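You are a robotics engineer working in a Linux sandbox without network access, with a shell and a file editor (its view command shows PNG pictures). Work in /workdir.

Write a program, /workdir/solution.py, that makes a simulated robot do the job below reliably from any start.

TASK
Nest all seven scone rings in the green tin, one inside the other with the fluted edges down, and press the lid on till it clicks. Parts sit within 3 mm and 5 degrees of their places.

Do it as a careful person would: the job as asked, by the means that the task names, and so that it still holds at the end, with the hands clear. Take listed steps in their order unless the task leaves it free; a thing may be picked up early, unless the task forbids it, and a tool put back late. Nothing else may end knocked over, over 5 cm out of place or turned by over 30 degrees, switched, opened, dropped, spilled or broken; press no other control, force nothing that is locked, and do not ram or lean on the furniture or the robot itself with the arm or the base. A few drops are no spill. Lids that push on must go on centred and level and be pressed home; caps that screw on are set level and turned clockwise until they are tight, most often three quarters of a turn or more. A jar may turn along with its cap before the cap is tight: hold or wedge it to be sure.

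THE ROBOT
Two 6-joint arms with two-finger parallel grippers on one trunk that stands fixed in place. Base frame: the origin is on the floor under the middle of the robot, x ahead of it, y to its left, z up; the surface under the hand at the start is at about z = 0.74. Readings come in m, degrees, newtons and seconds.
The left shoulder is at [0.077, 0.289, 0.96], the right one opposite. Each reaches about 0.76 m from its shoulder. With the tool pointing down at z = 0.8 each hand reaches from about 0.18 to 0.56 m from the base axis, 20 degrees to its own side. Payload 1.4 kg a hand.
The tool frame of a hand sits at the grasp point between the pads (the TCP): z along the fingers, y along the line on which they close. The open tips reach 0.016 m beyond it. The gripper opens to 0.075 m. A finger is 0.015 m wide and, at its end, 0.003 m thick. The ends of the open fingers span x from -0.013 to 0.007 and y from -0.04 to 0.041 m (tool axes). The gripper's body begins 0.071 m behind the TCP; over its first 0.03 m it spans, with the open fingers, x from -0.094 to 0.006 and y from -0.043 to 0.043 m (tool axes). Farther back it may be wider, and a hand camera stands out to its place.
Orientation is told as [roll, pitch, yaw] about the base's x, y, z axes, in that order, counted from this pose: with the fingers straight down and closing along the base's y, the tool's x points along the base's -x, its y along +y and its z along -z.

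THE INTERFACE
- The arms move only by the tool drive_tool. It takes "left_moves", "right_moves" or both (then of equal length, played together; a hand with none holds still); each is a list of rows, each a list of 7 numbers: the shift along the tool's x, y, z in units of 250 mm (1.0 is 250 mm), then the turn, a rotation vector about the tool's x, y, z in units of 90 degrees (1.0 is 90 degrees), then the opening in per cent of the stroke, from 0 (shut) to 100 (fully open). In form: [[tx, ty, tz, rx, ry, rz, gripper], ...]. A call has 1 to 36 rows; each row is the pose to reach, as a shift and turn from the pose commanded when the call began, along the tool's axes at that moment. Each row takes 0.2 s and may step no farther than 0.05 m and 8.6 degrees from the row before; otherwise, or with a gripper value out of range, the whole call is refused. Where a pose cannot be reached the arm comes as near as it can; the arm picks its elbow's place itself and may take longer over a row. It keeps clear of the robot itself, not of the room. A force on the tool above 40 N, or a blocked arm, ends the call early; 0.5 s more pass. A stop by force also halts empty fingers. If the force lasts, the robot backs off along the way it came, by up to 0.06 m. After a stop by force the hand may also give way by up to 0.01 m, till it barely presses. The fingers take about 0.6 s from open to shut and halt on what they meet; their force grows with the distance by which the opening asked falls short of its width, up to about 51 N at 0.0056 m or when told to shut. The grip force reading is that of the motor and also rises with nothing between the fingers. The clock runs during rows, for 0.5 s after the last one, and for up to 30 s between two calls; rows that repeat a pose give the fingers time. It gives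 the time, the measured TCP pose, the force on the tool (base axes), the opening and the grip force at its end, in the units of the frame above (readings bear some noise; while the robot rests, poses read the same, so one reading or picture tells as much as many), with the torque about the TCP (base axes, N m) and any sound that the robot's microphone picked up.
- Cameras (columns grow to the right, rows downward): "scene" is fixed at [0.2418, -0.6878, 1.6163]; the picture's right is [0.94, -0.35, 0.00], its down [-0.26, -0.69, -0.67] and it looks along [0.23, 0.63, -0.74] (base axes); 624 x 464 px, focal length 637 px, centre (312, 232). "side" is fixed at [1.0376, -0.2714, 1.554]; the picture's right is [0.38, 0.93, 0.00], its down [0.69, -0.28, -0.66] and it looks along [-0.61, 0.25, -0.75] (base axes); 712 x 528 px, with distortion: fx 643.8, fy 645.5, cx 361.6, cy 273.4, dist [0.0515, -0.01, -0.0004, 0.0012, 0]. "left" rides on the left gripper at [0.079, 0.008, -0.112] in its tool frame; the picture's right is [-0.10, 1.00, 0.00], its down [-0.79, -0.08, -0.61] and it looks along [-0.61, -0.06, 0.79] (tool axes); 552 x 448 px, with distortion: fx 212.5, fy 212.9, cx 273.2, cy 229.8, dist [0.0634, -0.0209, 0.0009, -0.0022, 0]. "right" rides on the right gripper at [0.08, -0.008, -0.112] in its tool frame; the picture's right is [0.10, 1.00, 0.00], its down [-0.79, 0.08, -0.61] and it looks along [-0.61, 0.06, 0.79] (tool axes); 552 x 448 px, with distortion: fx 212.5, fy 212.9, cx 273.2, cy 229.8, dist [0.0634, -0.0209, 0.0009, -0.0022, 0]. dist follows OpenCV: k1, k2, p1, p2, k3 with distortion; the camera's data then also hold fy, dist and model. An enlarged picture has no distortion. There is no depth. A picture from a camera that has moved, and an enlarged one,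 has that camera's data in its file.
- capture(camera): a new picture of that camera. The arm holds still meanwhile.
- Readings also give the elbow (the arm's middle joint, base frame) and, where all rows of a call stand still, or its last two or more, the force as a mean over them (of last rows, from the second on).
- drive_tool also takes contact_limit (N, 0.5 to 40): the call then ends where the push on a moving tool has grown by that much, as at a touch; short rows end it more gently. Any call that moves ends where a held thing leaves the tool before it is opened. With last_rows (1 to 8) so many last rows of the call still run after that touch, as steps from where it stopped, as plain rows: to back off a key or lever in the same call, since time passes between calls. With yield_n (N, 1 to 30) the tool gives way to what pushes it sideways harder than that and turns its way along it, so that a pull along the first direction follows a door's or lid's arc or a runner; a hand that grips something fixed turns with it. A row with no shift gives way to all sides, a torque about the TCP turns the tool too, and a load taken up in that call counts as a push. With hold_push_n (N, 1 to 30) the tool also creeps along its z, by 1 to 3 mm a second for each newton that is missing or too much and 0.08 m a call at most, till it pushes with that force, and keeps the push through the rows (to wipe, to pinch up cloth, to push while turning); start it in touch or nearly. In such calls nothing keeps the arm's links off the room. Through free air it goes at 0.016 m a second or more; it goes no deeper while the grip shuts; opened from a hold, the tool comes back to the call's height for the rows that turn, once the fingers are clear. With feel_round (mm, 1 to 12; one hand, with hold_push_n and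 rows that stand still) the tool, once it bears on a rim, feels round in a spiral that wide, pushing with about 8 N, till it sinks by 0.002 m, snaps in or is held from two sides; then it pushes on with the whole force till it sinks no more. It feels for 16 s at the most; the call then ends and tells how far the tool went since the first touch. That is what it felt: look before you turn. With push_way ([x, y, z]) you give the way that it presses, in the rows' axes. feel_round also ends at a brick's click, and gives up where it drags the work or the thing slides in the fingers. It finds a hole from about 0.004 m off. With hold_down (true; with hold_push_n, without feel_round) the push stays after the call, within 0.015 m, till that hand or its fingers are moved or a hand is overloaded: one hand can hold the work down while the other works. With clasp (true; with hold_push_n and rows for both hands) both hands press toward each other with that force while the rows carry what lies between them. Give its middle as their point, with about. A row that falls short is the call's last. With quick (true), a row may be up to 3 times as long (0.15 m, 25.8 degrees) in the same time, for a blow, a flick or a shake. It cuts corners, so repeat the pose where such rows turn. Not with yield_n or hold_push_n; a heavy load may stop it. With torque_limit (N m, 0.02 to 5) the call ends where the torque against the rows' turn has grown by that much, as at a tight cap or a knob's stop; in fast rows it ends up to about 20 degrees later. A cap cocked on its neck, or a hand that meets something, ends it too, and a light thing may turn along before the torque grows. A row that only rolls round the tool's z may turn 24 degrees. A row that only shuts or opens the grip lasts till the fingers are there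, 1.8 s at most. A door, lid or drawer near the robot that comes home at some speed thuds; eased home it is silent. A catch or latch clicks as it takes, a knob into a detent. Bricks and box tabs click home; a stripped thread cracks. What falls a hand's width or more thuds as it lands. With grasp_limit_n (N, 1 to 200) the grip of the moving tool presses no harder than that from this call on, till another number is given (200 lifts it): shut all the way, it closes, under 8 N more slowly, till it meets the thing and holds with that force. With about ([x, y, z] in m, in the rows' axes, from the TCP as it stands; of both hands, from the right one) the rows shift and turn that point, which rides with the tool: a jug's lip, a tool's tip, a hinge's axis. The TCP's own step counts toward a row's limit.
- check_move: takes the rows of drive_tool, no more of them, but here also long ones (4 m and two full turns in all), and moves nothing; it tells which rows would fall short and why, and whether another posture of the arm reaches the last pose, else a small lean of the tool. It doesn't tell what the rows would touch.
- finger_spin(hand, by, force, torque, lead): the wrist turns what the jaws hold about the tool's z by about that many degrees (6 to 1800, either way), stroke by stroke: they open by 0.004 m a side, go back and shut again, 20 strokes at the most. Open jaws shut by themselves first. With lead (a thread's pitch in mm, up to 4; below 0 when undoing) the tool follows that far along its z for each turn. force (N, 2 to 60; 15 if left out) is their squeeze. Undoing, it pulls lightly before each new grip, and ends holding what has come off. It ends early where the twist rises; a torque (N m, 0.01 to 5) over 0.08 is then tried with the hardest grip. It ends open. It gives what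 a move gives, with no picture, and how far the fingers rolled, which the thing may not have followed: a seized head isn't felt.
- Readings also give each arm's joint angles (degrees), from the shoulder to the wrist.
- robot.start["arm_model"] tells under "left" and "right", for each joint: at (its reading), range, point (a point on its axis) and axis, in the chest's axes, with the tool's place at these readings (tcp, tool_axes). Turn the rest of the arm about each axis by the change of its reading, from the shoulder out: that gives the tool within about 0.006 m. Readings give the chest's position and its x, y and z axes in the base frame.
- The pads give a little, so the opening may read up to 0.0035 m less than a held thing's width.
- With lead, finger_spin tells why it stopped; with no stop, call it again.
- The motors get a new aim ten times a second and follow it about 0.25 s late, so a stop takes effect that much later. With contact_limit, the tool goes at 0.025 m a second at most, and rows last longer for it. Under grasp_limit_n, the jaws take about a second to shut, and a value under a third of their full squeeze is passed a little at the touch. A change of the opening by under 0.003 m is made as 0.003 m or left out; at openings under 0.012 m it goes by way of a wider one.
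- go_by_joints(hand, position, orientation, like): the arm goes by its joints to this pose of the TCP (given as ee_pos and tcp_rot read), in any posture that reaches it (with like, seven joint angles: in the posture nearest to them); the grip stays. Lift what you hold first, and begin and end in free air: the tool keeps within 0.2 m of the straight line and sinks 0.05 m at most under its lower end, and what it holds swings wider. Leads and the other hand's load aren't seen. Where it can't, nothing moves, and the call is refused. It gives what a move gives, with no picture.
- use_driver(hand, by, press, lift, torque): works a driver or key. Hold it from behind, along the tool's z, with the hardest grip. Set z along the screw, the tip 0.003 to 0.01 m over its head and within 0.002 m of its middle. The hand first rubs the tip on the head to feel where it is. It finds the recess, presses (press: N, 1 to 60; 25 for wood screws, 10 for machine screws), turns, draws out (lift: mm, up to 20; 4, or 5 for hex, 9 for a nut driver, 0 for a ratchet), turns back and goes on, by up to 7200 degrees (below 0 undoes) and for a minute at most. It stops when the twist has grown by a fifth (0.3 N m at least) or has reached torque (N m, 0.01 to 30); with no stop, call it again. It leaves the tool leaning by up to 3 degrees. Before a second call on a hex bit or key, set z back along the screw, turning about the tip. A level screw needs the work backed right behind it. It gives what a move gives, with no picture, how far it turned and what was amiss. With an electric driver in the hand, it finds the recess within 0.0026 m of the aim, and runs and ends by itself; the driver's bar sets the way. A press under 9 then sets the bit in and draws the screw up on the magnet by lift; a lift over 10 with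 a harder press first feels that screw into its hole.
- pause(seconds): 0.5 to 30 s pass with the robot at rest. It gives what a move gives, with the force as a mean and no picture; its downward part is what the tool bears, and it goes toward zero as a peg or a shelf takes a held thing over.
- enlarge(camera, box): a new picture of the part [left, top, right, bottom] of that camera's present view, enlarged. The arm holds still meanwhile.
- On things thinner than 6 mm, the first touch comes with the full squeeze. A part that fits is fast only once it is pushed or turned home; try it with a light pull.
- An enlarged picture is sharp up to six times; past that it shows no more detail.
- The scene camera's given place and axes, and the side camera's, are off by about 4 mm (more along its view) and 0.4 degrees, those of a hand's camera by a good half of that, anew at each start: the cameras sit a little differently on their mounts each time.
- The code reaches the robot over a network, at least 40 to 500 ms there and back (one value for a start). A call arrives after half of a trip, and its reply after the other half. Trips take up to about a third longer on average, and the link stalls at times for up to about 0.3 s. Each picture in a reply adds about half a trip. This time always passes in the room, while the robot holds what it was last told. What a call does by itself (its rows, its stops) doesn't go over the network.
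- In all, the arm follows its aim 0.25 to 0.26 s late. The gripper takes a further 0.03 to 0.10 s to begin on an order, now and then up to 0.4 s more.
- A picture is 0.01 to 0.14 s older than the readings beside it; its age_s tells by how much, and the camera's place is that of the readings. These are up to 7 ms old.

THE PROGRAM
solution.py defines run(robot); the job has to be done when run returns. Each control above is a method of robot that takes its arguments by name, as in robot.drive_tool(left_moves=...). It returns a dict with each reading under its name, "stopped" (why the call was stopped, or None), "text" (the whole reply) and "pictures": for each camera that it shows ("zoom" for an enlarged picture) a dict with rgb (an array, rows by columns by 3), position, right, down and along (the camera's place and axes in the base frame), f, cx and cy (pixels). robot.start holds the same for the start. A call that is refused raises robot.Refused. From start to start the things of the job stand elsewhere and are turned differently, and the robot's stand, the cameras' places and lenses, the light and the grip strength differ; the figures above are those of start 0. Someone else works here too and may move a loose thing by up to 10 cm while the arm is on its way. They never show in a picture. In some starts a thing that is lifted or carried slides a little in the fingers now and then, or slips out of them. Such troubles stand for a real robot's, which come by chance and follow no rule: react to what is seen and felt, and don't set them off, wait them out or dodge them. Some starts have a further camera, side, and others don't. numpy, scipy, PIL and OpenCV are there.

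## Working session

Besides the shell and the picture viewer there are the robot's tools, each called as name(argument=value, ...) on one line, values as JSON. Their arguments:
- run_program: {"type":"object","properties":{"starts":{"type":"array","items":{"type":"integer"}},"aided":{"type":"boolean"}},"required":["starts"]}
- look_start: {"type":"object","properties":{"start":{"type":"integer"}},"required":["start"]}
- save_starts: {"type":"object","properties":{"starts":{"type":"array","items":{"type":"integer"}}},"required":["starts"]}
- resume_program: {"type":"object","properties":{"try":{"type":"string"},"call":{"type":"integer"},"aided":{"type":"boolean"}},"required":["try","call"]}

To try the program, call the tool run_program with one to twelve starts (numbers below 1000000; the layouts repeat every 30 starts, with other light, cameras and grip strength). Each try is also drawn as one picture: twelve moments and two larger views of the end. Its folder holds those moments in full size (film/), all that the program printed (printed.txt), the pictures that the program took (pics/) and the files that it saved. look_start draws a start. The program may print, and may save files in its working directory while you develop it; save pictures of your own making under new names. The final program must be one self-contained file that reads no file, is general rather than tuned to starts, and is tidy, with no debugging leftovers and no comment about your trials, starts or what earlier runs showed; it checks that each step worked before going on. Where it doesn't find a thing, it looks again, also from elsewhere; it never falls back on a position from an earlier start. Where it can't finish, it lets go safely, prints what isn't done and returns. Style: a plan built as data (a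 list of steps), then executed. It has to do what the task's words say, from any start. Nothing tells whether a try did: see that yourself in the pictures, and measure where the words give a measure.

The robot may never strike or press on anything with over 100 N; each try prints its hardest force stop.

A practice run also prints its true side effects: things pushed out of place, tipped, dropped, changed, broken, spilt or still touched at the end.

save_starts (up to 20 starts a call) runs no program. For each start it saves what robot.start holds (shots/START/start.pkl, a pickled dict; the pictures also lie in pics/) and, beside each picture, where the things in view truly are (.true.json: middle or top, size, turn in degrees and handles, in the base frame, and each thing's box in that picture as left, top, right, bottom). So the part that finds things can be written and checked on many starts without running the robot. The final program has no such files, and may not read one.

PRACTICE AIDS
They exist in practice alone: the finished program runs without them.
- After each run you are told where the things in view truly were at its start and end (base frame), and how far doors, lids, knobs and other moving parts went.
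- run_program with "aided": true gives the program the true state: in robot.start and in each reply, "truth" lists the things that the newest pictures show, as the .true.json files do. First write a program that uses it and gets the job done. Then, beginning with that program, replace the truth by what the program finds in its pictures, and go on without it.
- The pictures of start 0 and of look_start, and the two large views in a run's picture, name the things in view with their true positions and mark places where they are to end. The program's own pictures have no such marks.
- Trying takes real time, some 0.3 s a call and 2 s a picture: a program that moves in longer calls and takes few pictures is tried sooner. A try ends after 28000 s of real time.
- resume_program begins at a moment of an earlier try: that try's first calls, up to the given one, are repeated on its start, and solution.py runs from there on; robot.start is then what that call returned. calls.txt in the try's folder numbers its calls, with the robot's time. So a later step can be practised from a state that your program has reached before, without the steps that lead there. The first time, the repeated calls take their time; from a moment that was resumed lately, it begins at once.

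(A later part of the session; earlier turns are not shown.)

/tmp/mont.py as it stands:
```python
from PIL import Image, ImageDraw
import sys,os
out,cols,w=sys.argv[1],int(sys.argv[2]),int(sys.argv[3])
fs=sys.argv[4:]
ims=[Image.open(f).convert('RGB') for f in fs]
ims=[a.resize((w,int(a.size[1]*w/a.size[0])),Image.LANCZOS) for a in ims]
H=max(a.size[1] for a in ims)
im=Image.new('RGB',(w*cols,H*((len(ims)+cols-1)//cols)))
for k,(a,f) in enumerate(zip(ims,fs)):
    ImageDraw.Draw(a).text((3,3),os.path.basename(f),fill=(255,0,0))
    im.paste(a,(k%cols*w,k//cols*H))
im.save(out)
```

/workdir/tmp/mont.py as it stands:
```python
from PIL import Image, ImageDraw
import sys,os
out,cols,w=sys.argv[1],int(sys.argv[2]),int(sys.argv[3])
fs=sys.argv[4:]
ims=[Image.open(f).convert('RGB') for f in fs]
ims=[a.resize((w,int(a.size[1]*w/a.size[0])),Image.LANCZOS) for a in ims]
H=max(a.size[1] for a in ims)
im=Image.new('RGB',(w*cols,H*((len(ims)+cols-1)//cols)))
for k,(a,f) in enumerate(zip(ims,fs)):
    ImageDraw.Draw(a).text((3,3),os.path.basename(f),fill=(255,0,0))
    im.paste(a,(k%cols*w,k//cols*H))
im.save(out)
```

```bash
cd /workdir && cat dev/x_common.py dev/e4.py; cat runs/008_start28/printed.txt | head -150
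```

```text
# ---- experiment helpers
import pickle
np.set_printoptions(precision=1,suppress=True,linewidth=200)
def things(truth):
    th={}
    for t in truth or []:
        if 'scone ring' in t['name']: th[int(round(max(t['size'][:2])*100))*10]=t
        elif t['name']=='green ring tin': th['tin']=t
        elif t['name']=='green tin lid': th['lid']=t
    return th
NPIC=[0]
def draw(view,outlines,tag):
    im=view.picture['rgb'].copy()
    im[view.clear==0]=im[view.clear==0]*.7+np.array([0,0,60])
    for X in outlines:
        for u,w in view.project(X)[::2]:
            if abs(u)<3000 and abs(w)<3000: cv2.circle(im,(int(round(u)),int(round(w))),1,(255,0,0),-1)
    NPIC[0]+=1; cv2.imwrite('dbg_%03d_%s.png'%(NPIC[0],tag),im[...,::-1])
def shape(k): return ('tin',circle(.050,.04)) if k=='tin' else ('ring',circle(k/2000-RIM,.031))
def calibrate_mount(arm):
    O=finger_outlines(arm.gap); view=arm.look(apply(arm.pose,np.vstack(O))*1.0+0)
    f=lambda x:[apply(view.tool@frame(-x[:3],turn(x[3:])),o) for o in O]
    x,c=view.fit(['finger']*len(O),f,np.zeros(6),np.diag([.004]*3+[.003]*3)**2,(8,5,3,2,1,.7,.7))
    print('mount',x[:3]*1000,x[3:]/DEG,[round(view.support('finger',o)[0],2) for o in f(x)]); draw(view,f(x),'fing')
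    arm.mount=inverse(frame(-x[:3],turn(x[3:])))@arm.mount
def calibrate(arm,th,poses):
    cov=np.eye(6)*(2.5*DEG)**2; ks=[k for k in th if k!='lid']
    O=[shape(k)[1]+np.r_[th[k]['centre'][:2],TABLE] for k in ks]; kinds=[shape(k)[0] for k in ks]
    for n,pose in enumerate(poses):
        arm.go(pose,opening=0 if n else STROKE)
        if n==0: calibrate_mount(arm); arm.grip(0)
        view=arm.look(); view.cover_gripper(arm.gap)
        read=inverse(arm.error(arm.joints))@view.tool
        def f(x):
            T=view.tool@inverse(moved(arm.error(arm.joints,x[:6])@read,x[6:9],x[9:12])); return [apply(T,o) for o in O]
        C=np.zeros((12,12)); C[:6,:6]=cov; C[6:,6:]=np.diag([.001]*3+[.25*DEG]*3)**2
        x0=np.r_[arm.offsets,np.zeros(6)]; rng=np.random.default_rng(0); best=None
        for t in range(14 if n==0 else 1):
            g=x0.copy()
            if t:
                J=arm.chain(arm.joints)[1]; g[:6]=np.linalg.solve(J,np.r_[0,0,0,rng.normal(0,2.2*DEG,3)])
            x,c=view.fit(kinds,f,g,C,(12,8,5,3,2,1.5)); sc=sum(a*b for a,b in (view.support(k,o) for k,o in zip(kinds,f(x))))
            if best is None or sc>best[0]: best=sc,x,c
        sc,x,c=best; draw(view,f(x),'cal'); arm.offsets=x[:6]; cov=c[:6,:6]
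        print('cal',round(sc,2),x[:6]/DEG,x[6:9]*1000,x[9:]/DEG)
def sight(view,k,foot,half=.012,sz=.003,st=.5*DEG):
    kind,O=shape(k); top=O[0,2]; O=O-UP*top
    s,c=view.circles(kind,[O[0,0]],moved(foot,foot[:3,2]*top),half)[0][0]
    P=lambda x: frame(c+x[:3],turn([x[3],x[4],0])@foot[:3,:3])
    x,cov=view.fit([kind],lambda x:[apply(P(x),O)],np.zeros(5),np.diag([.005,.005,sz,st,st])**2)
    sup=view.support(kind,apply(P(x),O))
    return P(x)@frame(-UP*top),sup,apply(P(x),O)
def tilt(P): return np.array([P[0,2],P[1,2]])/DEG
class Spy:
    def __init__(s,robot): s._r=robot; s.start=robot.start; s.Refused=robot.Refused; s.n=0; s.pics=0; s.truth={}; s.log=[]; s.views=[]; s.truth.update(things(robot.start.get('truth')))
    def __getattr__(s,k):
        f=getattr(s._r,k)
        def g(**kw):
            r=f(**kw); s.n+=1; s.pics+=len(r.get('pictures',{}))
            if r.get('pictures'): s.truth.update(things(r.get('truth')))
            s.log.append((s.n,k,kw,{a:b for a,b in r.items() if a not in('pictures','text')}))
            return r
        return g
    def keep(s,view,**kw): s.views.append(dict(call=s.n,pic=s.pics,meta={k:v for k,v in view.picture.items() if k!='rgb'},pose=view.pose,tool=view.tool,truth=dict(s.truth),**kw))
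    def save(s): pickle.dump((s.log,s.views),open('log.pkl','wb'))
def hold_geometry(k,lean):
    R=k/2000-.0017; c,s=np.cos(lean),np.sin(lean)
    for h in np.arange(22,4,-1)*MM:
        d=TIP_Z*c+FINGER_FRONT*s-h
        H=np.array([0,*FINGER_HEIGHTS]); X=np.array([FINGER_FRONT,*FINGER_BACK])
        pts=[]
        for HH,XX in ((FINGER_HEIGHTS,np.full(3,FINGER_FRONT)),(H,X)):
            D=(TIP_Z-HH)*c+XX*s; U=(TIP_Z-HH)*s-XX*c
            pts.append([np.interp(-d,-D,U),np.interp(-d,-D,np.interp(HH,FINGER_HEIGHTS,FINGER_THICKNESS))])
        a,b=np.array(pts); L=length(b-a); n=np.array([-(b-a)[1],(b-a)[0]])/L
        if L/2>=R: continue
        centre=(a+b)/2-n*np.sqrt(R*R-L*L/4)
        if np.sqrt(R*R-a[1]**2)-L/2>=.003: break
    return h,d,centre[0],-2*centre[1]
def run(robot):
    robot=Spy(robot)
    try: go(robot)
    finally: robot.save()
def go(robot):
    th=robot.truth; A={h:Arm(robot,h) for h in ('left','right')}
    a=A['left']; b=A['right']
    b.go(frame([.27,-.35,.98],tool_axes(0)))
    def axes(p,lean=0,dy=0): return tool_axes(bearing(np.array(p[:2])-a.base)+dy*DEG,-lean)
    P=lambda p,dy=0: frame(p,axes(p,0,dy))
    calibrate(a,th,[P([.34,.25,.95]),P([.40,.25,.88],45),P([.40,.15,.88],-45)])
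    tr=lambda k: np.r_[th[k]['centre'][:2],th[k]['foot_top_z'][0]]
    def see(k,tag,foot,v=None,**kw):
        if v is None: v=a.look(circle((.065 if k=='tin' else k/2000+.02),.03)+foot[:3,3]); v.cover_gripper(a.gap); robot.keep(v,tag=tag,k=k,gap=a.gap,foot=foot)
        F,sup,O=sight(v,k,foot,**kw); draw(v,[O],tag)
        print('  ',robot.n,tag,k,'err',(F[:3,3]-tr(k))*1000,'tilt',tilt(F),th[k]['tilt'],'in tool',(inverse(v.tool)@F)[:3,3]*1000,np.round(sup,2).tolist(),'gap',a.gap); return F,v
    for k in range(90,20,-10):
        a.look()
        for lean in np.arange(0,27,2)*DEG:
            if all(a.solve(frame(np.r_[tr(j)[:2],.835],axes(tr(j),lean))) is not None and a.solve(frame(np.r_[tr(j)[:2],.835],axes(tr(j),lean)))[2]>34*DEG for j in (k,'tin')): break
        else: print('skip',k); continue
        h,d,u,gap=hold_geometry(k,lean); print('RING',k,'lean',round(lean/DEG),'h',h,'gap',round(gap*1000,1),'u',round(u*1000,1))
        def tool(p,up):
            R=axes(p,lean); return frame(np.r_[p[:2]-u*toward(bearing(p[:2]-a.base)),p[2]+.032+d+up],R)
        narrow=max(gap-.012,.0015)
        a.go(moved(a.pose,[0,0,.86-a.pose[2,3]]),tool(tr(k),.085),tool(tr(k),h+.012),opening=narrow)
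        F,v=see(k,'above',frame(tr(k)),sz=.001)
        p=F[:3,3]; a.settle(tool(p,h+.002)); a.go(tool(p,0),pace=.01); a.settle(tool(p,0))
        a.grip(min(gap+.004,.075)); print('   gap',a.gap, a.reply['stopped'])
        rel=inverse(a.pose)@F
        a.go(tool(p,.02),pace=.01)
        G,v=see(k,'lifted',a.pose@rel,st=1.5*DEG,sz=.001); rel=inverse(v.tool)@G
        T=frame(tr('tin'))
        def over(T,up):
            R=axes(T[:3,3],lean); return frame(T[:3,3]+UP*up-R@rel[:3,3],R)
        print('  ',a.go(tool(p,.055),over(T,.055)))
        T,v=see('tin','hover',T); see(k,'hoverring',a.pose@rel,v,st=1.5*DEG,sz=.001,half=.004)
        for up in (.045,.037,.030,.022,.014,.007,.003):
            goal=over(T,up); m=difference(goal,a.pose); a.drive([moved(a.aim,m[:3])]); e=difference(goal,a.pose)[:3]*1000; n=robot.n
            ok=a.settle(goal,.001 if up>.004 else .0005,.003 if up>.004 else .001); print('    ',up,e,robot.n-n,ok,end=';')
        print()
        T,v=see('tin','low',T); G,_=see(k,'lowring',a.pose@rel,v,st=1.5*DEG,sz=.001,half=.004); print('   offset',(G[:3,3]-T[:3,3])*1000)
        a.grip(narrow); a.go(over(T,h+.015),pace=.01)
        T,v=see('tin','after',T); G,_=see(k,'afterring',moved(T,UP*.001),v,st=.1*DEG,sz=.0001,half=.004); print('   OFFSET',(G[:3,3]-T[:3,3])*1000,'true',(tr(k)-tr('tin'))*1000)
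    a.look(); p=tr('lid'); lean=0
    def tool(p,up): return frame(p+UP*(.016+TIP_Z+up),axes(p,lean))
    a.go(moved(a.pose,[0,0,.86-a.pose[2,3]]),tool(p,.085),opening=.045)
    for up in (.085,.03):
        a.go(tool(p,up)); v=a.look(circle(.075,.02)+p); robot.keep(v,tag='lid',k='lid',gap=a.gap)
    p=tr('lid'); a.go(tool(p,0),pace=.01); a.settle(tool(p,0)); a.grip(0); print('knob',a.gap)
    a.go(tool(p,.06)); v=a.look(circle(.075,.07)+p); robot.keep(v,tag='lidheld',k='lid',gap=a.gap); print(robot.n,th['lid'])
    rel=inverse(v.tool)@frame(tr('lid')); T=frame(tr('tin'))
    for up in (.07,.045):
        a.go(over(T,up)); a.settle(over(T,up),.0005); v=a.look(circle(.075,.04)+T[:3,3]); robot.keep(v,tag='lidover',k='lid',gap=a.gap); print(robot.n,tr('lid')-tr('tin'),th['lid']['tilt'])
    for i in range(18):
        st=a.drive([moved(a.aim,-UP*.003)]*3); print(robot.n,'aim',round(a.aim[2,3]*1000,1),a.reading[:3,3]*1000,a.reply['left_ft_force'],st,[l for l in a.reply['text'].split('\n') if not l.startswith(('left','right','chest','clock'))])
        if st: break
    v=a.look(circle(.075,.04)+T[:3,3]); print(th['lid'],th['tin'])
    a.grip(.045); a.go(over(T,.10)); v=a.look(circle(.075,.04)+T[:3,3]); robot.keep(v,tag='lidon',k='lid',gap=a.gap)
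mount [2.1 0.2 0.4] [-0.  0.  0.] [np.float32(0.16), np.float64(0.22), np.float32(0.05), np.float32(0.16), np.float64(0.44), np.float64(0.34), np.float64(0.4), np.float32(0.1), np.float32(0.1), np.float64(0.21)]
cal 3.1 [ 0.4  1.1 -1.   1.4  0.9 -1.3] [0.2 0.  0.1] [ 0.   0.1 -0. ]
cal 3.08 [ 0.4  1.4 -1.8  2.1  0.7 -1.4] [ 1.  -0.7  1.7] [-0.   0.4 -0.1]
cal 1.4 [ 0.2  1.5 -1.9  2.2  0.7 -1.5] [1.2 1.8 0. ] [-0.1  0.1  0.1]
RING 90 lean 14 h 0.022 gap 69.5 u 3.8
   12 above 90 err [-2.2  2.9 -1.6] tilt [ 0.2 -0.1] 0 in tool [14.8  3.9 66.1] [0.51, 0.92] gap 0.0577
   gap 0.07 None
   17 lifted 90 err [-2.5  2.1 -0.3] tilt [ 0.4 -0. ] 1 in tool [ 3.1  0.7 27.8] [0.53, 0.72] gap 0.07
   None
   19 hover tin err [0.5 6.2 0.2] tilt [ 0.1 -0.3] 0 in tool [ 9.8  6.6 80.3] [0.44, 0.86] gap 0.07
   19 hoverring 90 err [-1.9  5.2  2.4] tilt [0.9 1.1] 1 in tool [ 4.  -0.4 27.1] [0.56, 0.42] gap 0.07
     0.045 [ 0.1  0.1 -0.5] 0 True;     0.037 [-2.  -0.7 -2.7] 7 False;     0.03 [4.9 2.3 2.4] 4 True;     0.022 [-0.3 -0.1 -5.8] 1 False;     0.014 [ -0.    0.9 -14.4] 1 False;     0.007 [  0.9  -0.1 -15.6] 0 False;     0.003 [  2.8   1.2 -25.1] 0 False;
   40 low tin err [-0.8  6.7  0.1] tilt [-0.1 -0.1] 0 in tool [ 0.5  0.1 57.3] [0.33, 0.75] gap 0.0715
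   40 lowring 90 err [-15.    5.1  22.1] tilt [-0.4  0.1] 19 in tool [ 7.8  4.1 27. ] [0.36, 0.54] gap 0.0715
   offset [-14.2  -1.6  28. ]
   43 after tin err [-0.9  5.9  0.4] tilt [-0.1 -0.2] 0 in tool [ 7.9 -0.2 56.3] [0.34, 0.81] gap 0.057
   43 afterring 90 err [ 2.   5.8 -3.6] tilt [-0.1 -0.2] 19 in tool [ 5.1 -1.4 55.9] [0.31, 0.81] gap 0.057
   OFFSET [ 2.8 -0.1  1. ] true [0. 0. 5.]
RING 80 lean 0 h 0.022 gap 56.5 u 8.9
   46 above 80 err [-3.7 -0.5 -1.3] tilt [ 0.3 -0.2] 0 in tool [-4.3 -2.5 58.5] [0.57, 0.79] gap 0.044
   gap 0.0574 None
   56 lifted 80 err [-3.4 -0.4 -1. ] tilt [0.3 0.6] 1 in tool [-8.4 -1.1 26.6] [0.59, 0.56] gap 0.0574
   None
   58 hover tin err [-1.3  5.6 -0.8] tilt [ 0.2 -0.3] 0 in tool [-4.9 11.6 73.3] [0.42, 0.83] gap 0.0574
   58 hoverring 80 err [-1.4  4.7  1. ] tilt [-0.3  1.5] 1 in tool [-8.1 -1.3 26.5] [0.58, 0.3] gap 0.0574
     0.045 [-0.2  0.4  0.3] 0 True;     0.037 [-3.2 -0.3 -3.5] 1 True;     0.03 [-0.2  0.7 -1. ] 0 True;     0.022 [-0.2  0.1 -0. ] 0 True;     0.014 [0.7 0.3 0.2] 0 True;     0.007 [ 0.  -0.7 -0. ] 0 True;     0.003 [ 0.  -0.4 -0.9] 0 True;
   67 low tin err [-1.8  6.3 -1.9] tilt [ 0.3 -0.5] 0 in tool [-7.8 -0.4 31.7] [0.52, 0.55] gap 0.0574
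   67 lowring 80 err [-2.5  6.4 -0.1] tilt [-0.2 -0.4] 1 in tool [-8.2 -0.4 25.9] [0.62, 0.56] gap 0.0574
   offset [0.3 0.1 5.9]
   70 after tin err [-1.8  5.3 -0.6] tilt [ 0.4 -0.4] 0 in tool [-7.1  0.1 54.4] [0.52, 0.77] gap 0.0445
   70 afterring 80 err [-1.   6.6 -3.6] tilt [ 0.4 -0.4] 0 in tool [-9.4  0.6 53.4] [0.39, 0.75] gap 0.0445
   OFFSET [1.8 1.4 1. ] true [1. 0. 4.]
RING 70 lean 0 h 0.022 gap 45.4 u 8.9
   73 above 70 err [-3.   1.8 -0.5] tilt [0.3 0.1] 0 in tool [-3.7  0.8 57.1] [0.55, 0.78] gap 0.0335
   gap 0.0454 None
   91 lifted 70 err [-2.9  5.1 -0.7] tilt [-0.2 -1.3] 0 in tool [-9.3  1.8 27. ] [0.57, 0.47] gap 0.0454
   None
   93 hover tin err [-0.7  5.9 -0.7] tilt [ 0.  -0.3] 0 in tool [-9.5  8.  77.6] [0.4, 0.8] gap 0.0454
   93 hoverring 70 err [-1.   5.8  0.8] tilt [-0.1 -1. ] 0 in tool [-9.6  1.3 27.1] [0.53, 0.24] gap 0.0454
     0.045 [-2.5 -0.4 -2.6] 1 True;     0.037 [-0.1 -0.   0.4] 0 True;     0.03 [ 0.3 -0.   0.2] 0 True;     0.022 [ 1.3 -0.9  0.4] 3 True;     0.014 [-0.8 -1.  -1.7] 1 True;     0.007 [-0.1  0.3 -0.2] 0 True;     0.003 [-0.1 -0.3 -1.4] 1 True;
   107 low tin err [-1.6  5.7 -1.9] tilt [ 0.2 -0.5] 0 in tool [-8.1  2.6 32.1] [0.53, 0.56] gap 0.0455
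   107 lowring 70 err [-2.   6.2 -0.8] tilt [ 0.6 -1.5] 0 in tool [-9.3  1.5 27. ] [0.61, 0.42] gap 0.0455
   offset [ 1.6 -0.5  5.2]
   110 after tin err [-1.9  6.3 -1.1] tilt [ 0.5 -0.4] 0 in tool [-8.7  2.1 54.8] [0.53, 0.75] gap 0.0337
   110 afterring 70 err [-1.4  7.4 -4.1] tilt [ 0.5 -0.4] 0 in tool [-12.    0.7  53.9] [0.41, 0.72] gap 0.0337
   OFFSET [3.6 0.1 1. ] true [ 3. -1.  4.]
RING 60 lean 0 h 0.022 gap 33.8 u 8.9
   113 above 60 err [-3.   5.1 -0.5] tilt [0.3 0.1] 0 in tool [-3.7  4.6 62.1] [0.62, 0.8] gap 0.0217
   gap 0.0361 None
   127 lifted 60 err [-5.   6.3  0.2] tilt [ 0.9 -0.6] 1 in tool [-6.6  1.2 27.1] [0.57, 0.41] gap 0.0361
   None
   129 hover tin err [-0.8  5.2 -0.6] tilt [ 0.  -0.3] 0 in tool [-9.4  5.4 74.2] [0.42, 0.8] gap 0.0361
   129 hoverring 60 err [-2.1  5.1  1.1] tilt [ 0.8 -0.3] 1 in tool [-7.   0.9 27.5] [0.5, 0.21] gap 0.0361
     0.045 [ 1.1  2.5 -1.7] 8 True;     0.037 [ 0.9  0.8 -2.2] 3 True;     0.03 [-1.9 -1.3 -0.9] 1 True;     0.022 [-0.6  0.1 -0.3] 0 True;     0.014 [-0.5  0.3  1. ] 0 True;     0.007 [ 0.1 -0.   0.3] 0 True;     0.003 [ 0.2 -0.4 -1.6] 10 False;
   159 low tin err [-1.9  5.8 -2.7] tilt [ 0.4 -0.3] 0 in tool [-5.2  2.5 33.1] [0.52, 0.71] gap 0.0362
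   159 lowring 60 err [-2.8  6.3 -1.1] tilt [ 0.9 -0.9] 0 in tool [-6.9  1.1 27.5] [0.63, 0.36] gap 0.0362
   offset [ 2.1 -0.6  5.6]
   162 after tin err [-1.9  6.5 -1. ] tilt [ 0.5 -0.4] 0 in tool [-5.6  2.5 52.7] [0.51, 0.75] gap 0.0222
   162 afterring 60 err [-0.6  7.9 -4.1] tilt [ 0.5 -0.4] 0 in tool [-9.7  1.1 51.8] [0.46, 0.72] gap 0.0222
   OFFSET [4.3 0.4 1. ] true [ 3. -1.  4.]
RING 50 lean 26 h 0.022 gap 25.9 u 2.1
   165 above 50 err [-5.1 -1.6  0.6] tilt [-0.2  0.3] 0 in tool [24.3 -4.2 49.4] [0.61, 0.88] gap 0.0142
   gap 0.0254 None
   184 lifted 50 err [-4.7 -1.1  1.5] tilt [-0.6 -0.1] 1 in tool [10.3  0.2 23.5] [0.71, 0.35] gap 0.0254
   None
   186 hover tin err [0.1 7.1 1.3] tilt [ 0.  -0.2] 0 in tool [27.9  6.7 66.5] [0.42, 0.89] gap 0.0256
   186 hoverring 50 err [-2.2  6.   3.6] tilt [-1.1 -0.8] 1 in tool [10.2  0.4 23.6] [0.51, 0.16] gap 0.0256
     0.045 [ 2.1  0.6 -0.4] 2 True;     0.037 [-0.6 -1.  -1.6] 1 True;     0.03 [-1.6  0.  -1.2] 1 True;     0.022 [1.1 0.4 1. ] 1 True;     0.014 [-1.2 -0.1 -0.4] 2 True;     0.007 [-0.9 -0.5 -0.5] 1 True;     0.003 [-0.5 -0.6 -1.3] 10 False;
   212 low tin err [-0.9  6.2 -0.7] tilt [ 0.3 -0.2] 0 in tool [14.5 -0.7 28.1] [0.49, 0.74] gap 0.0262
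   212 lowring 50 err [-4.1  5.5  0.7] tilt [-2.2 -1.6] 0 in tool [12.2  2.  23.2] [0.62, 0.42] gap 0.0262
   offset [-1.2  2.3  5.4]
   215 after tin err [-0.4  7.1  0.6] tilt [ 0.1 -0.3] 0 in tool [22.4  1.7 47.9] [0.5, 0.84] gap 0.0138
   215 afterring 50 err [ 0.1  7.7 -2.4] tilt [ 0.1 -0.3] 0 in tool [21.8  3.4 47.1] [0.38, 0.85] gap 0.0138
   OFFSET [-0.5  1.6  1. ] true [-1.  1.  4.]
RING 40 lean 0 h 0.018000000000000002 gap 11.8 u 7.3
   218 above 40 err [-2.3  0.8  0.3] tilt [0.  0.2] 0 in tool [-0.9 -0.8 55.2] [0.62, 0.79] gap 0.0014
   gap 0.0155 None
   230 lifted 40 err [-7.8  3.9 10. ] tilt [-0.5 -0.3] 0 in tool [ 0.4  1.2 31.7] [0.46, 0.65] gap 0.0155
   None
   232 hover tin err [-1.5  6.2 -1.2] tilt [ 0.2 -0.2] 0 in tool [-1.2  6.4 80.4] [0.51, 0.85] gap 0.0155
   232 hoverring 40 err [-91.2 110.5  47.6] tilt [-0.  -0.4] 0 in tool [ 0.6  4.4 31.7] [0.25, 0.51] gap 0.0155
     0.045 [-1.2 -0.1 -2.2] 2 True;     0.037 [-0.4 -0.1 -1.1] 0 True;     0.03 [ 0.5  0.2 -0. ] 0 True;     0.022 [-0.2 -0.1  1.1] 0 True;     0.014 [-0.5  1.   0.8] 1 True;     0.007 [-0.6 -0.5 -2. ] 0 True;     0.003 [-0.2 -0.4 -2.2] 4 True;
   247 low tin err [-2.5  5.5 -2. ] tilt [ 0.5 -0.5] 0 in tool [ 0.6  2.  35.3] [0.53, 0.73] gap 0.0155
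   247 lowring 40 err [-92.4 115.    1.4] tilt [-0.6 -0.5] 0 in tool [ 0.4  4.6 31.9] [0.4, 0.52] gap 0.0155
   offset [-0.9  2.5  3.4]
   250 after tin err [-2.2  6.3 -1.3] tilt [ 0.4 -0.5] 0 in tool [ 1.3  2.2 54.6] [0.52, 0.8] gap 0.0011
   250 afterring 40 err [-92.8 114.7  -0.3] tilt [ 0.4 -0.5] 0 in tool [ 2.2  4.1 53.5] [0.25, 0.8] gap 0.0011
   OFFSET [-1.6  1.4  1. ] true [  89. -107.    0.]
RING 30 lean 0 h 0.007 gap 10.5 u 2.9
   253 above 30 err [-1.7 -0.5  0.5] tilt [0. 0.] 0 in tool [ 0.1 -1.7 55.4] [0.52, 0.76] gap 0.0011
   gap 0.0142 stopped in row 1 (left hand): the force on the tool passed its limit at 158 N (the readings are from after the stop); the commanded pose is now the measured one
   263 lifted 30 err [-103.5  -86.7   10.4] tilt [ 6.1 -2.7] 90 in tool [ 38.3 -11.1  54.9] [0.02, 1.0] gap 0.0142
   None
   265 hover tin err [-2.7  5.7 -1.5] tilt [ 0.2 -0.1] 0 in tool [ 35.5 -10.8 113.3] [0.49, 1.0] gap 0.0142
   265 hoverring 30 err [-66.8 136.4  61.5] tilt [6.2 1.5] 90 in tool [43.6 -9.  54.3] [0.32, 1.0] gap 0.0142
     0.045 [ 0.2  1.3 -2.9] 1 True;     0.037 [ 0.3 -0.4  0.5] 0 True;     0.03 [0.  0.1 0.4] 0 True;     0.022 [0.3 0.8 1. ] 0 True;     0.014 [-0.6 -0.5 -0.4] 0 True;     0.007 [ 0.3 -0.1  0. ] 0 True;     0.003 [-0.1 -0.4 -0.5] 0 True;
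   274 low tin err [-2.2  6.2 -2.3] tilt [ 0.3 -0.3] 0 in tool [ 37.1 -12.3  59.7] [0.48, 0.91] gap 0.0142
   274 lowring 30 err [-63.4 137.3   6.7] tilt [5.9 1.9] 90 in tool [ 41.8 -12.2  54.7] [0.12, 1.0] gap 0.0142
   offset [-4.3 -1.9  5. ]
   277 after tin err [-3.2  6.5 -1.9] tilt [ 0.5 -0.4] 0 in tool [ 33.8 -15.5  74.4] [0.5, 0.94] gap 0.0022
   277 afterring 30 err [-61.1 135.7   3.1] tilt [ 0.5 -0.4] 90 in tool [ 36.3 -18.5  73.4] [0.12, 1.0] gap 0.0022
   OFFSET [-1.  -3.8  1. ] true [  57. -133.   -4.]
knob 0.0218
287 {'name': 'green tin lid', 'centre': [0.293, 0.652, 0.812], 'size': [0.11, 0.11, 0.033], 'yaw': -52.0, 'tilt': 0, 'foot_top_z': [0.795, 0.828]}
293 [0.  0.  0.1] 1
304 [0. 0. 0.] 1
305 aim 822.3 [316.5 419.9 825. ] [1.1, 0.8, -0.2] None ['stops so far: 3, the hardest at 158 N']
306 aim 819.3 [316.3 419.8 822.1] [0.6, -0.9, 1.2] None ['stops so far: 3, the hardest at 158 N']
307 aim 816.3 [316.7 419.7 821.1] [0.2, 0.2, 1.6] None ['stops so far: 3, the hardest at 158 N']
308 aim 813.3 [317.5 420.5 818.8] [1.0, -0.6, 1.8] None ['stops so far: 3, the hardest at 158 N']
309 aim 810.3 [316.3 419.4 815.2] [-0.6, -1.3, 3.2] None ['stops so far: 3, the hardest at 158 N']
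310 aim 807.3 [316.3 419.2 814.4] [-0.7, -1.6, 3.9] None ['stops so far: 3, the hardest at 158 N']
311 aim 804.3 [315.8 419.7 813.7] [-0.7, -0.6, 6.5] None ['stops so far: 3, the hardest at 158 N']
312 aim 801.3 [315.5 419.6 812.5] [-0.8, -1.8, 7.3] None ['stops so far: 3, the hardest at 158 N']
313 aim 798.3 [315.5 419.7 812.3] [-0.2, -2.3, 9.1] None ['stops so far: 3, the hardest at 158 N']
314 aim 795.3 [315.6 419.4 812.1] [-1.8, -1.4, 11.2] None ['stops so far: 3, the hardest at 158 N']
315 aim 792.3 [315.5 419.4 811.6] [-2.2, -1.4, 13.2] None ['stops so far: 3, the hardest at 158 N']
316 aim 789.3 [315.7 419.  811.1] [-1.6, -0.5, 15.7] None ['stops so far: 3, the hardest at 158 N']
317 aim 786.3 [315.5 419.4 810.8] [-0.5, -0.8, 18.0] None ['stops so far: 3, the hardest at 158 N']
318 aim 783.3 [315.4 419.1 810. ] [-0.7, -0.3, 17.9] None ['heard: snap', 'stops so far: 3, the hardest at 158 N']
319 aim 780.3 [315.4 419.4 809.7] [-0.7, -0.9, 20.9] None ['stops so far: 3, the hardest at 158 N']
320 aim 777.3 [315.4 419.5 809.5] [-0.1, -1.4, 22.8] None ['stops so far: 3, the hardest at 158 N']
321 aim 774.3 [315.4 419.4 809.3] [-0.5, -1.1, 24.7] None ['stops so far: 3, the hardest at 158 N']
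322 aim 771.3 [315.4 419.4 809.1] [-1.1, -1.3, 27.2] None ['stops so far: 3, the hardest at 158 N']
{'name': 'green tin lid', 'centre': [0.318, 0.415, 0.788], 'size': [0.11, 0.11, 0.033], 'yaw': -85.0, 'tilt': 0, 'foot_top_z': [0.771, 0.804]} {'name': 'green ring tin', 'centre': [0.318, 0.415, 0.76], 'size': [0.102, 0.102, 0.04], 'yaw': 26.0, 'tilt': 0, 'foot_top_z': [0.74, 0.78]}
```

```bash
cd /workdir && ls runs/008_start28 runs/008_start28/film | head -120; sed -n 1,400p runs/008_start28/calls.txt | grep -n -i stop
```

```text
runs/008_start28:
calls.txt
dbg_001_fing.png
dbg_002_cal.png
dbg_003_cal.png
dbg_004_cal.png
dbg_005_above.png
dbg_006_lifted.png
dbg_007_hover.png
dbg_008_hoverring.png
dbg_009_low.png
dbg_010_lowring.png
dbg_011_after.png
dbg_012_afterring.png
dbg_013_above.png
dbg_014_lifted.png
dbg_015_hover.png
dbg_016_hoverring.png
dbg_017_low.png
dbg_018_lowring.png
dbg_019_after.png
dbg_020_afterring.png
dbg_021_above.png
dbg_022_lifted.png
dbg_023_hover.png
dbg_024_hoverring.png
dbg_025_low.png
dbg_026_lowring.png
dbg_027_after.png
dbg_028_afterring.png
dbg_029_above.png
dbg_030_lifted.png
dbg_031_hover.png
dbg_032_hoverring.png
dbg_033_low.png
dbg_034_lowring.png
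dbg_035_after.png
dbg_036_afterring.png
dbg_037_above.png
dbg_038_lifted.png
dbg_039_hover.png
dbg_040_hoverring.png
dbg_041_low.png
dbg_042_lowring.png
dbg_043_after.png
dbg_044_afterring.png
dbg_045_above.png
dbg_046_lifted.png
dbg_047_hover.png
dbg_048_hoverring.png
dbg_049_low.png
dbg_050_lowring.png
dbg_051_after.png
dbg_052_afterring.png
dbg_053_above.png
dbg_054_lifted.png
dbg_055_hover.png
dbg_056_hoverring.png
dbg_057_low.png
dbg_058_lowring.png
dbg_059_after.png
dbg_060_afterring.png
film
film.png
log.pkl
pics
printed.txt
solution.py

runs/008_start28/film:
00_0s.png
01_19s.png
02_41s.png
03_59s.png
04_82s.png
05_99s.png
06_124s.png
07_147s.png
08_188s.png
09_223s.png
10_278s.png
11_326s.png
```

View /workdir/runs/008_start28/film.png

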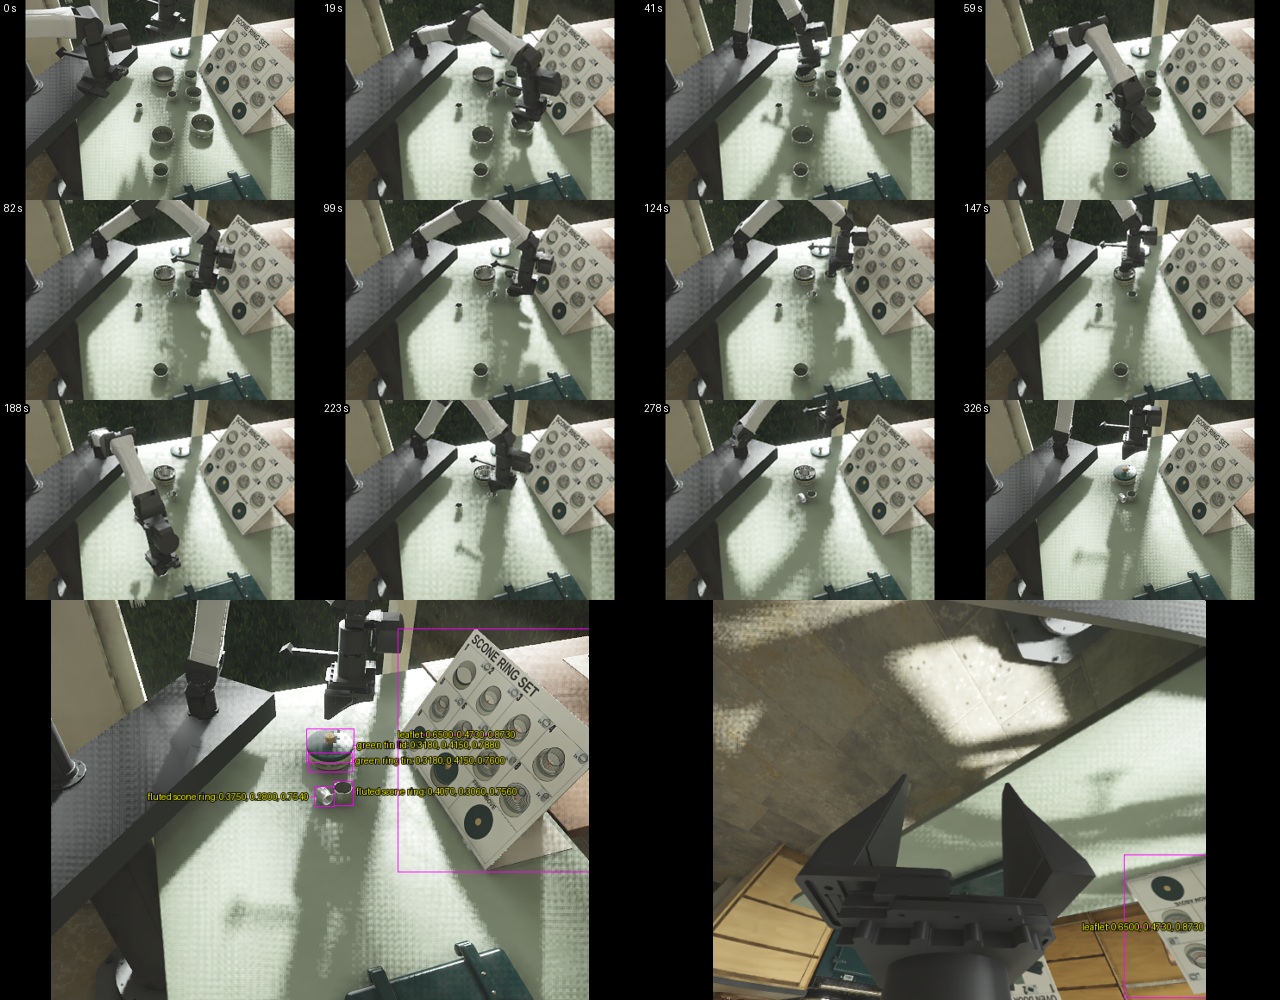

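```bash
cd /workdir && cat > tmp/log.py <<'E'
import pickle,sys,numpy as np
np.set_printoptions(precision=1,suppress=True,linewidth=220)
log,views=pickle.load(open(sys.argv[1]+'/log.pkl','rb'))
a,b=int(sys.argv[2]),int(sys.argv[3]); h=sys.argv[4] if len(sys.argv)>4 else 'left'
for n,k,kw,r in log:
    if a<=n<=b:
        rows=kw.get(h+'_moves')
        print(n,k,round(r['clock'],1),'rows',len(rows) if rows else '', (np.array(rows[-1][:3])*250) if rows else '', round(rows[-1][6]*.75,1) if rows else '', 'pos',np.array(r[h+'_ee_pos'])*1000,'F',r[h+'_ft_force'],'gap',r[h+'_finger_gap'],r[h+'_grip_force'],r.get('stopped'))
E
python tmp/log.py runs/008_start28 12 42; echo; python tmp/log.py runs/008_start28 216 232; echo;  python tmp/log.py runs/008_start28 251 264
```

```text
Traceback (most recent call last):
  File "/workdir/tmp/log.py", line 8, in <module>
    print(n,k,round(r['clock'],1),'rows',len(rows) if rows else '', (np.array(rows[-1][:3])*250) if rows else '', round(rows[-1][6]*.75,1) if rows else '', 'pos',np.array(r[h+'_ee_pos'])*1000,'F',r[h+'_ft_force'],'gap',r[h+'_finger_gap'],r[h+'_grip_force'],r.get('stopped'))
                    ~^^^^^^^^^
KeyError: 'clock'
Traceback (most recent call last):
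  File "/workdir/tmp/log.py", line 8, in <module>
    print(n,k,round(r['clock'],1),'rows',len(rows) if rows else '', (np.array(rows[-1][:3])*250) if rows else '', round(rows[-1][6]*.75,1) if rows else '', 'pos',np.array(r[h+'_ee_pos'])*1000,'F',r[h+'_ft_force'],'gap',r[h+'_finger_gap'],r[h+'_grip_force'],r.get('stopped'))
                    ~^^^^^^^^^
KeyError: 'clock'
Traceback (most recent call last):
  File "/workdir/tmp/log.py", line 8, in <module>
    print(n,k,round(r['clock'],1),'rows',len(rows) if rows else '', (np.array(rows[-1][:3])*250) if rows else '', round(rows[-1][6]*.75,1) if rows else '', 'pos',np.array(r[h+'_ee_pos'])*1000,'F',r[h+'_ft_force'],'gap',r[h+'_finger_gap'],r[h+'_grip_force'],r.get('stopped'))
                    ~^^^^^^^^^
KeyError: 'clock'
```

```bash
cd /workdir && python tmp/mont.py tmp/m.png 3 500 runs/008_start28/dbg_00[5-9]*.png runs/008_start28/dbg_010*.png runs/008_start28/dbg_04[56]*.png runs/008_start28/dbg_053*.png
```

```text
(no output)
```

View /workdir/tmp/m.png

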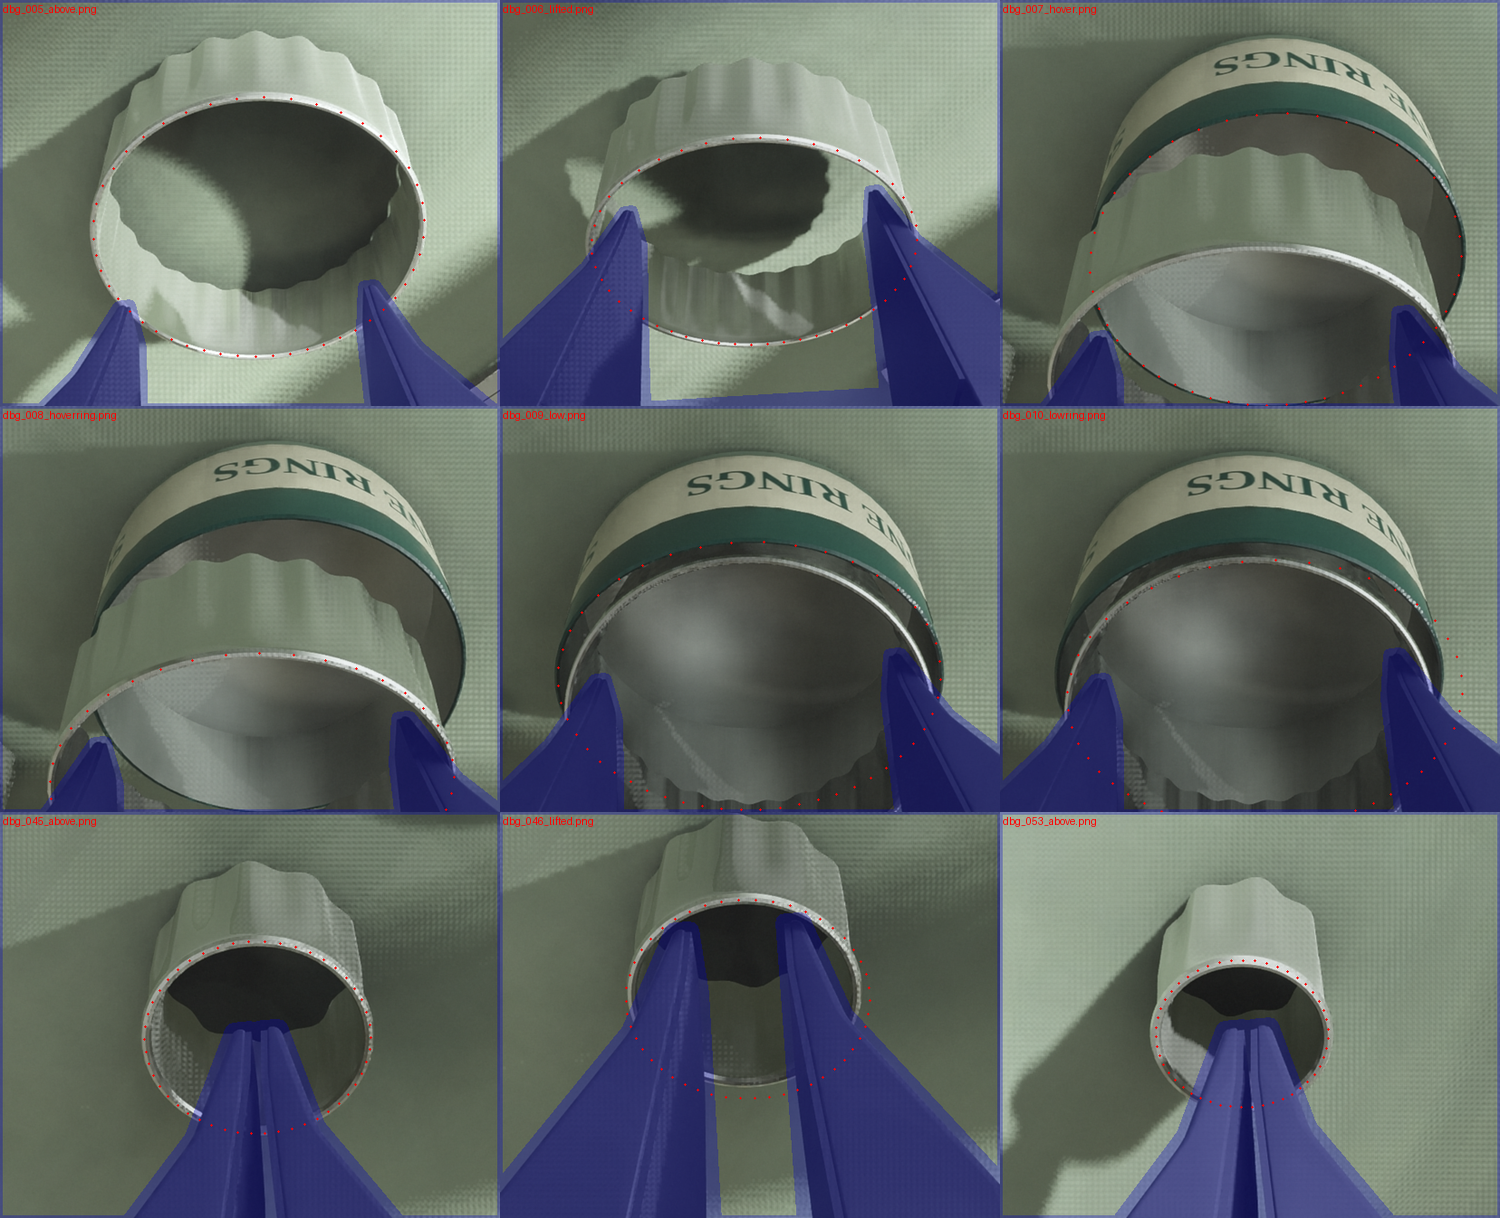

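```bash
cd /workdir && sed -i "s/round(r\['clock'\],1)/round(r.get('clock',0),1)/; s/^    if a<=n<=b:/    if a<=n<=b and h+'_ee_pos' in r:/" tmp/log.py && python tmp/log.py runs/008_start28 12 42; echo; python tmp/log.py runs/008_start28 216 232; echo;  python tmp/log.py runs/008_start28 251 264
```

```text
13 drive_tool 21.2 rows 5 [12.2  3.2 33.4] 57.5 pos [579.1 218.7 773.8] F [5.3, -0.6, 0.0] gap 0.0577 0.0 None
14 drive_tool 22.0 rows 1 [1.2 2.3 2.5] 57.5 pos [578.7 220.7 770.9] F [-0.2, -0.1, 0.0] gap 0.0577 0.1 None
15 drive_tool 23.2 rows 2 [0. 0. 0.] 73.5 pos [579.2 221.7 770.5] F [4.0, -0.3, 2.0] gap 0.07 0.1 None
16 drive_tool 24.6 rows 4 [ -6.5  -2.6 -21.7] 73.5 pos [576.  221.2 782.9] F [1.3, -0.2, -2.0] gap 0.07 0.0 None
18 drive_tool 28.8 rows 16 [ 265.1  144.2 -111.1] 73.5 pos [311.4 398.8 820.6] F [1.3, -0.6, -1.7] gap 0.07 0.1 None
20 drive_tool 29.9 rows 1 [-2.8  5.8  8.7] 73.5 pos [313.7 405.9 813.7] F [-0.8, -0.1, 3.8] gap 0.07 0.0 None
21 drive_tool 30.8 rows 1 [2.2 0.2 8.2] 73.5 pos [315.8 406.7 808.1] F [-3.6, 0.1, 2.7] gap 0.07 0.0 None
22 drive_tool 31.6 rows 1 [2.2 0.2 1.6] 73.5 pos [316.  406.9 807.9] F [1.6, 0.1, 4.2] gap 0.07 0.1 None
23 drive_tool 32.4 rows 1 [2.4 0.1 1.4] 73.5 pos [316.7 407.  807.6] F [1.2, 0.6, 5.7] gap 0.07 0.0 None
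24 drive_tool 33.2 rows 1 [2.8 0.3 1. ] 73.5 pos [315.9 406.7 807.3] F [-1.5, -1.3, 5.8] gap 0.07 0.0 None
25 drive_tool 34.0 rows 1 [2.1 0.2 1. ] 73.5 pos [315.1 407.  806.8] F [-1.0, -1.2, 10.5] gap 0.07 0.1 None
26 drive_tool 34.8 rows 1 [ 1.5 -0.3  0.7] 73.5 pos [314.9 406.8 806.7] F [-1.2, 0.4, 7.7] gap 0.07 0.0 None
27 drive_tool 35.6 rows 1 [ 1.3 -0.2  0.7] 73.5 pos [314.6 406.7 806.4] F [-3.7, -1.7, 7.5] gap 0.07 0.0 None
28 drive_tool 36.4 rows 1 [ 1.  -0.2  0.5] 73.5 pos [314.9 406.2 806.4] F [-1.9, -1.0, 7.7] gap 0.07 0.0 None
29 drive_tool 37.2 rows 1 [2.9 0.4 7.4] 73.5 pos [308.9 403.7 796.1] F [-4.4, -2.7, 8.9] gap 0.0716 0.1 None
30 drive_tool 38.1 rows 1 [-4.7 -0.  -0.9] 73.5 pos [309.9 403.  796.6] F [-4.7, -1.4, 5.7] gap 0.0716 0.1 None
31 drive_tool 38.9 rows 1 [-4.1  0.8 -0.6] 73.5 pos [309.6 404.1 796.4] F [-5.2, -2.8, 4.8] gap 0.0718 0.0 None
32 drive_tool 39.7 rows 1 [-4.  -0.1 -0.7] 73.5 pos [310.1 404.1 796.4] F [-6.5, -3.9, 8.2] gap 0.0718 0.1 None
33 drive_tool 40.5 rows 1 [-3.7  0.1 -0.8] 73.5 pos [313.9 406.3 797.6] F [-3.9, -2.7, 2.3] gap 0.0718 0.0 None
34 drive_tool 41.3 rows 1 [ 2.1 -0.2  6.7] 73.5 pos [314.1 406.1 796.5] F [-5.0, -2.9, 10.7] gap 0.0718 0.1 None
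35 drive_tool 42.1 rows 1 [1.5 0.1 4.4] 73.5 pos [314.  406.6 796.2] F [-5.7, -3.6, 16.5] gap 0.0718 0.0 None
36 drive_tool 43.1 rows 1 [ 4.1 -0.4 12.9] 73.5 pos [313.8 405.1 797. ] F [1.0, 0.5, 0.3] gap 0.0714 0.0 stopped in row 1 (left hand): the force on the tool passed its limit at 40 N (the readings are from after the stop); the commanded pose is now the measured one
37 drive_tool 43.9 rows 1 [ 2.7  0.9 11.2] 73.5 pos [314.4 405.7 795.3] F [-2.2, -0.2, 17.4] gap 0.0714 0.2 None
38 drive_tool 44.8 rows 1 [ 5.6  1.  18.8] 73.5 pos [312.9 406.1 791.4] F [-6.4, -4.2, 34.8] gap 0.0714 0.0 None
39 drive_tool 45.6 rows 1 [ 4.4 -0.  19.1] 73.5 pos [311.  404.8 796.6] F [0.0, -0.2, 2.2] gap 0.0715 0.1 stopped in row 1 (left hand): the force on the tool passed its limit at 48 N (the readings are from after the stop); the commanded pose is now the measured one
41 drive_tool 47.3 rows 2 [0. 0. 0.] 57.5 pos [311.5 404.9 791.3] F [1.2, -0.6, 0.9] gap 0.057 0.1 None
42 drive_tool 48.5 rows 3 [-10.8  -1.4  -6.2] 57.5 pos [318.1 407.7 797.5] F [1.1, 0.5, -0.8] gap 0.057 0.1 None

217 drive_tool 222.6 rows 12 [ -23.3 -138.3   18.6] 1.5 pos [407.1 306.3 797. ] F [-6.1, 1.1, 2.7] gap 0.0014 0.1 None
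219 drive_tool 223.6 rows 1 [ 4.8 -0.2  4.2] 1.5 pos [401.  307.2 791.6] F [0.7, -0.3, 1.5] gap 0.0014 0.0 None
220 drive_tool 224.4 rows 1 [-0.2 -1.2  0.1] 1.5 pos [401.1 306.1 791.8] F [2.3, 0.4, 0.1] gap 0.0014 0.0 None
221 drive_tool 225.8 rows 4 [-1.8  2.7 24.8] 1.5 pos [403.4 307.8 768.8] F [-0.3, -0.1, 0.9] gap 0.0014 0.0 None
222 drive_tool 226.7 rows 1 [ 1.6 -1.6 -2.5] 1.5 pos [402.7 306.2 769. ] F [-1.4, 0.2, 0.7] gap 0.0014 0.0 None
223 drive_tool 227.5 rows 1 [ 1.  -0.3 -2.3] 1.5 pos [400.5 305.8 769.6] F [0.1, 0.4, -3.7] gap 0.0014 0.0 None
224 drive_tool 228.3 rows 1 [-0.7 -0.1 -1.8] 1.5 pos [400.  306.1 769.4] F [0.7, -0.2, -1.2] gap 0.0014 0.0 None
225 drive_tool 229.1 rows 1 [-1.1 -0.4 -1.9] 1.5 pos [399.7 305.5 771.7] F [-4.9, 0.1, -1.1] gap 0.0014 0.0 None
226 drive_tool 229.9 rows 1 [-1.4  0.1 -0. ] 1.5 pos [402.6 305.4 773.2] F [9.1, -0.4, -2.8] gap 0.0014 0.1 None
227 drive_tool 230.7 rows 1 [1.  0.3 1.1] 1.5 pos [401.2 305.2 771.9] F [1.7, 0.0, 1.9] gap 0.0014 0.1 None
228 drive_tool 231.9 rows 2 [0. 0. 0.] 15.8 pos [400.7 305.1 772.4] F [0.4, -0.1, 0.6] gap 0.0155 0.1 None
229 drive_tool 233.2 rows 3 [ -0.7   1.7 -12.3] 15.8 pos [400.7 306.7 782.2] F [2.0, 0.0, -3.2] gap 0.0155 0.1 None
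231 drive_tool 235.4 rows 7 [ 74.9 108.  -38.4] 15.8 pos [319.2 410.7 819. ] F [0.2, 0.8, -0.8] gap 0.0155 0.2 None

252 drive_tool 253.5 rows 12 [ 104.  -207.9    2.1] 1.5 pos [318.1 183.2 795.8] F [0.7, -0.4, 1.7] gap 0.0011 0.2 None
254 drive_tool 254.5 rows 1 [ 1.7 -1.   4. ] 1.5 pos [315.8 184.1 790.4] F [-2.9, 1.3, 0.8] gap 0.0011 0.0 None
255 drive_tool 255.3 rows 1 [-0.4 -1.1 -0.3] 1.5 pos [315.8 183.3 790.4] F [-0.3, 1.4, 0.7] gap 0.0011 0.1 None
256 drive_tool 256.6 rows 3 [ 0.6  1.2 14.3] 1.5 pos [316.7 183.1 776.6] F [-0.6, 0.8, 0.7] gap 0.0011 0.1 None
257 drive_tool 257.4 rows 1 [ 0.4 -0.6 -4.4] 1.5 pos [314.6 183.1 777.1] F [-1.4, 0.9, -0.5] gap 0.0011 0.0 None
258 drive_tool 258.2 rows 1 [-1.1 -0.  -3.9] 1.5 pos [314.4 183.9 781. ] F [-6.8, 1.7, 1.1] gap 0.0011 0.1 None
259 drive_tool 259.0 rows 1 [-1.4 -0.5 -0.7] 1.5 pos [317.7 181.8 782.9] F [2.9, -2.0, -0.8] gap 0.0011 0.1 None
260 drive_tool 259.9 rows 1 [1.7 0.1 0.7] 1.5 pos [316.  182.9 782.6] F [-4.4, 2.3, 0.2] gap 0.0011 0.1 None
261 drive_tool 260.8 rows 2 [0. 0. 0.] 14.5 pos [340.8 171.4 799.3] F [0.2, -0.1, -0.8] gap 0.0142 0.1 stopped in row 1 (left hand): the force on the tool passed its limit at 158 N (the readings are from after the stop); the commanded pose is now the measured one
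262 drive_tool 262.2 rows 4 [26.9  0.9 -5.5] 14.5 pos [310.8 185.2 800.1] F [1.9, -0.6, -0.3] gap 0.0142 0.1 None
264 drive_tool 265.3 rows 11 [ 64.1 247.4 -53.2] 14.5 pos [346.2 440.7 851.3] F [-1.7, -0.6, -1.4] gap 0.0142 0.2 None
```

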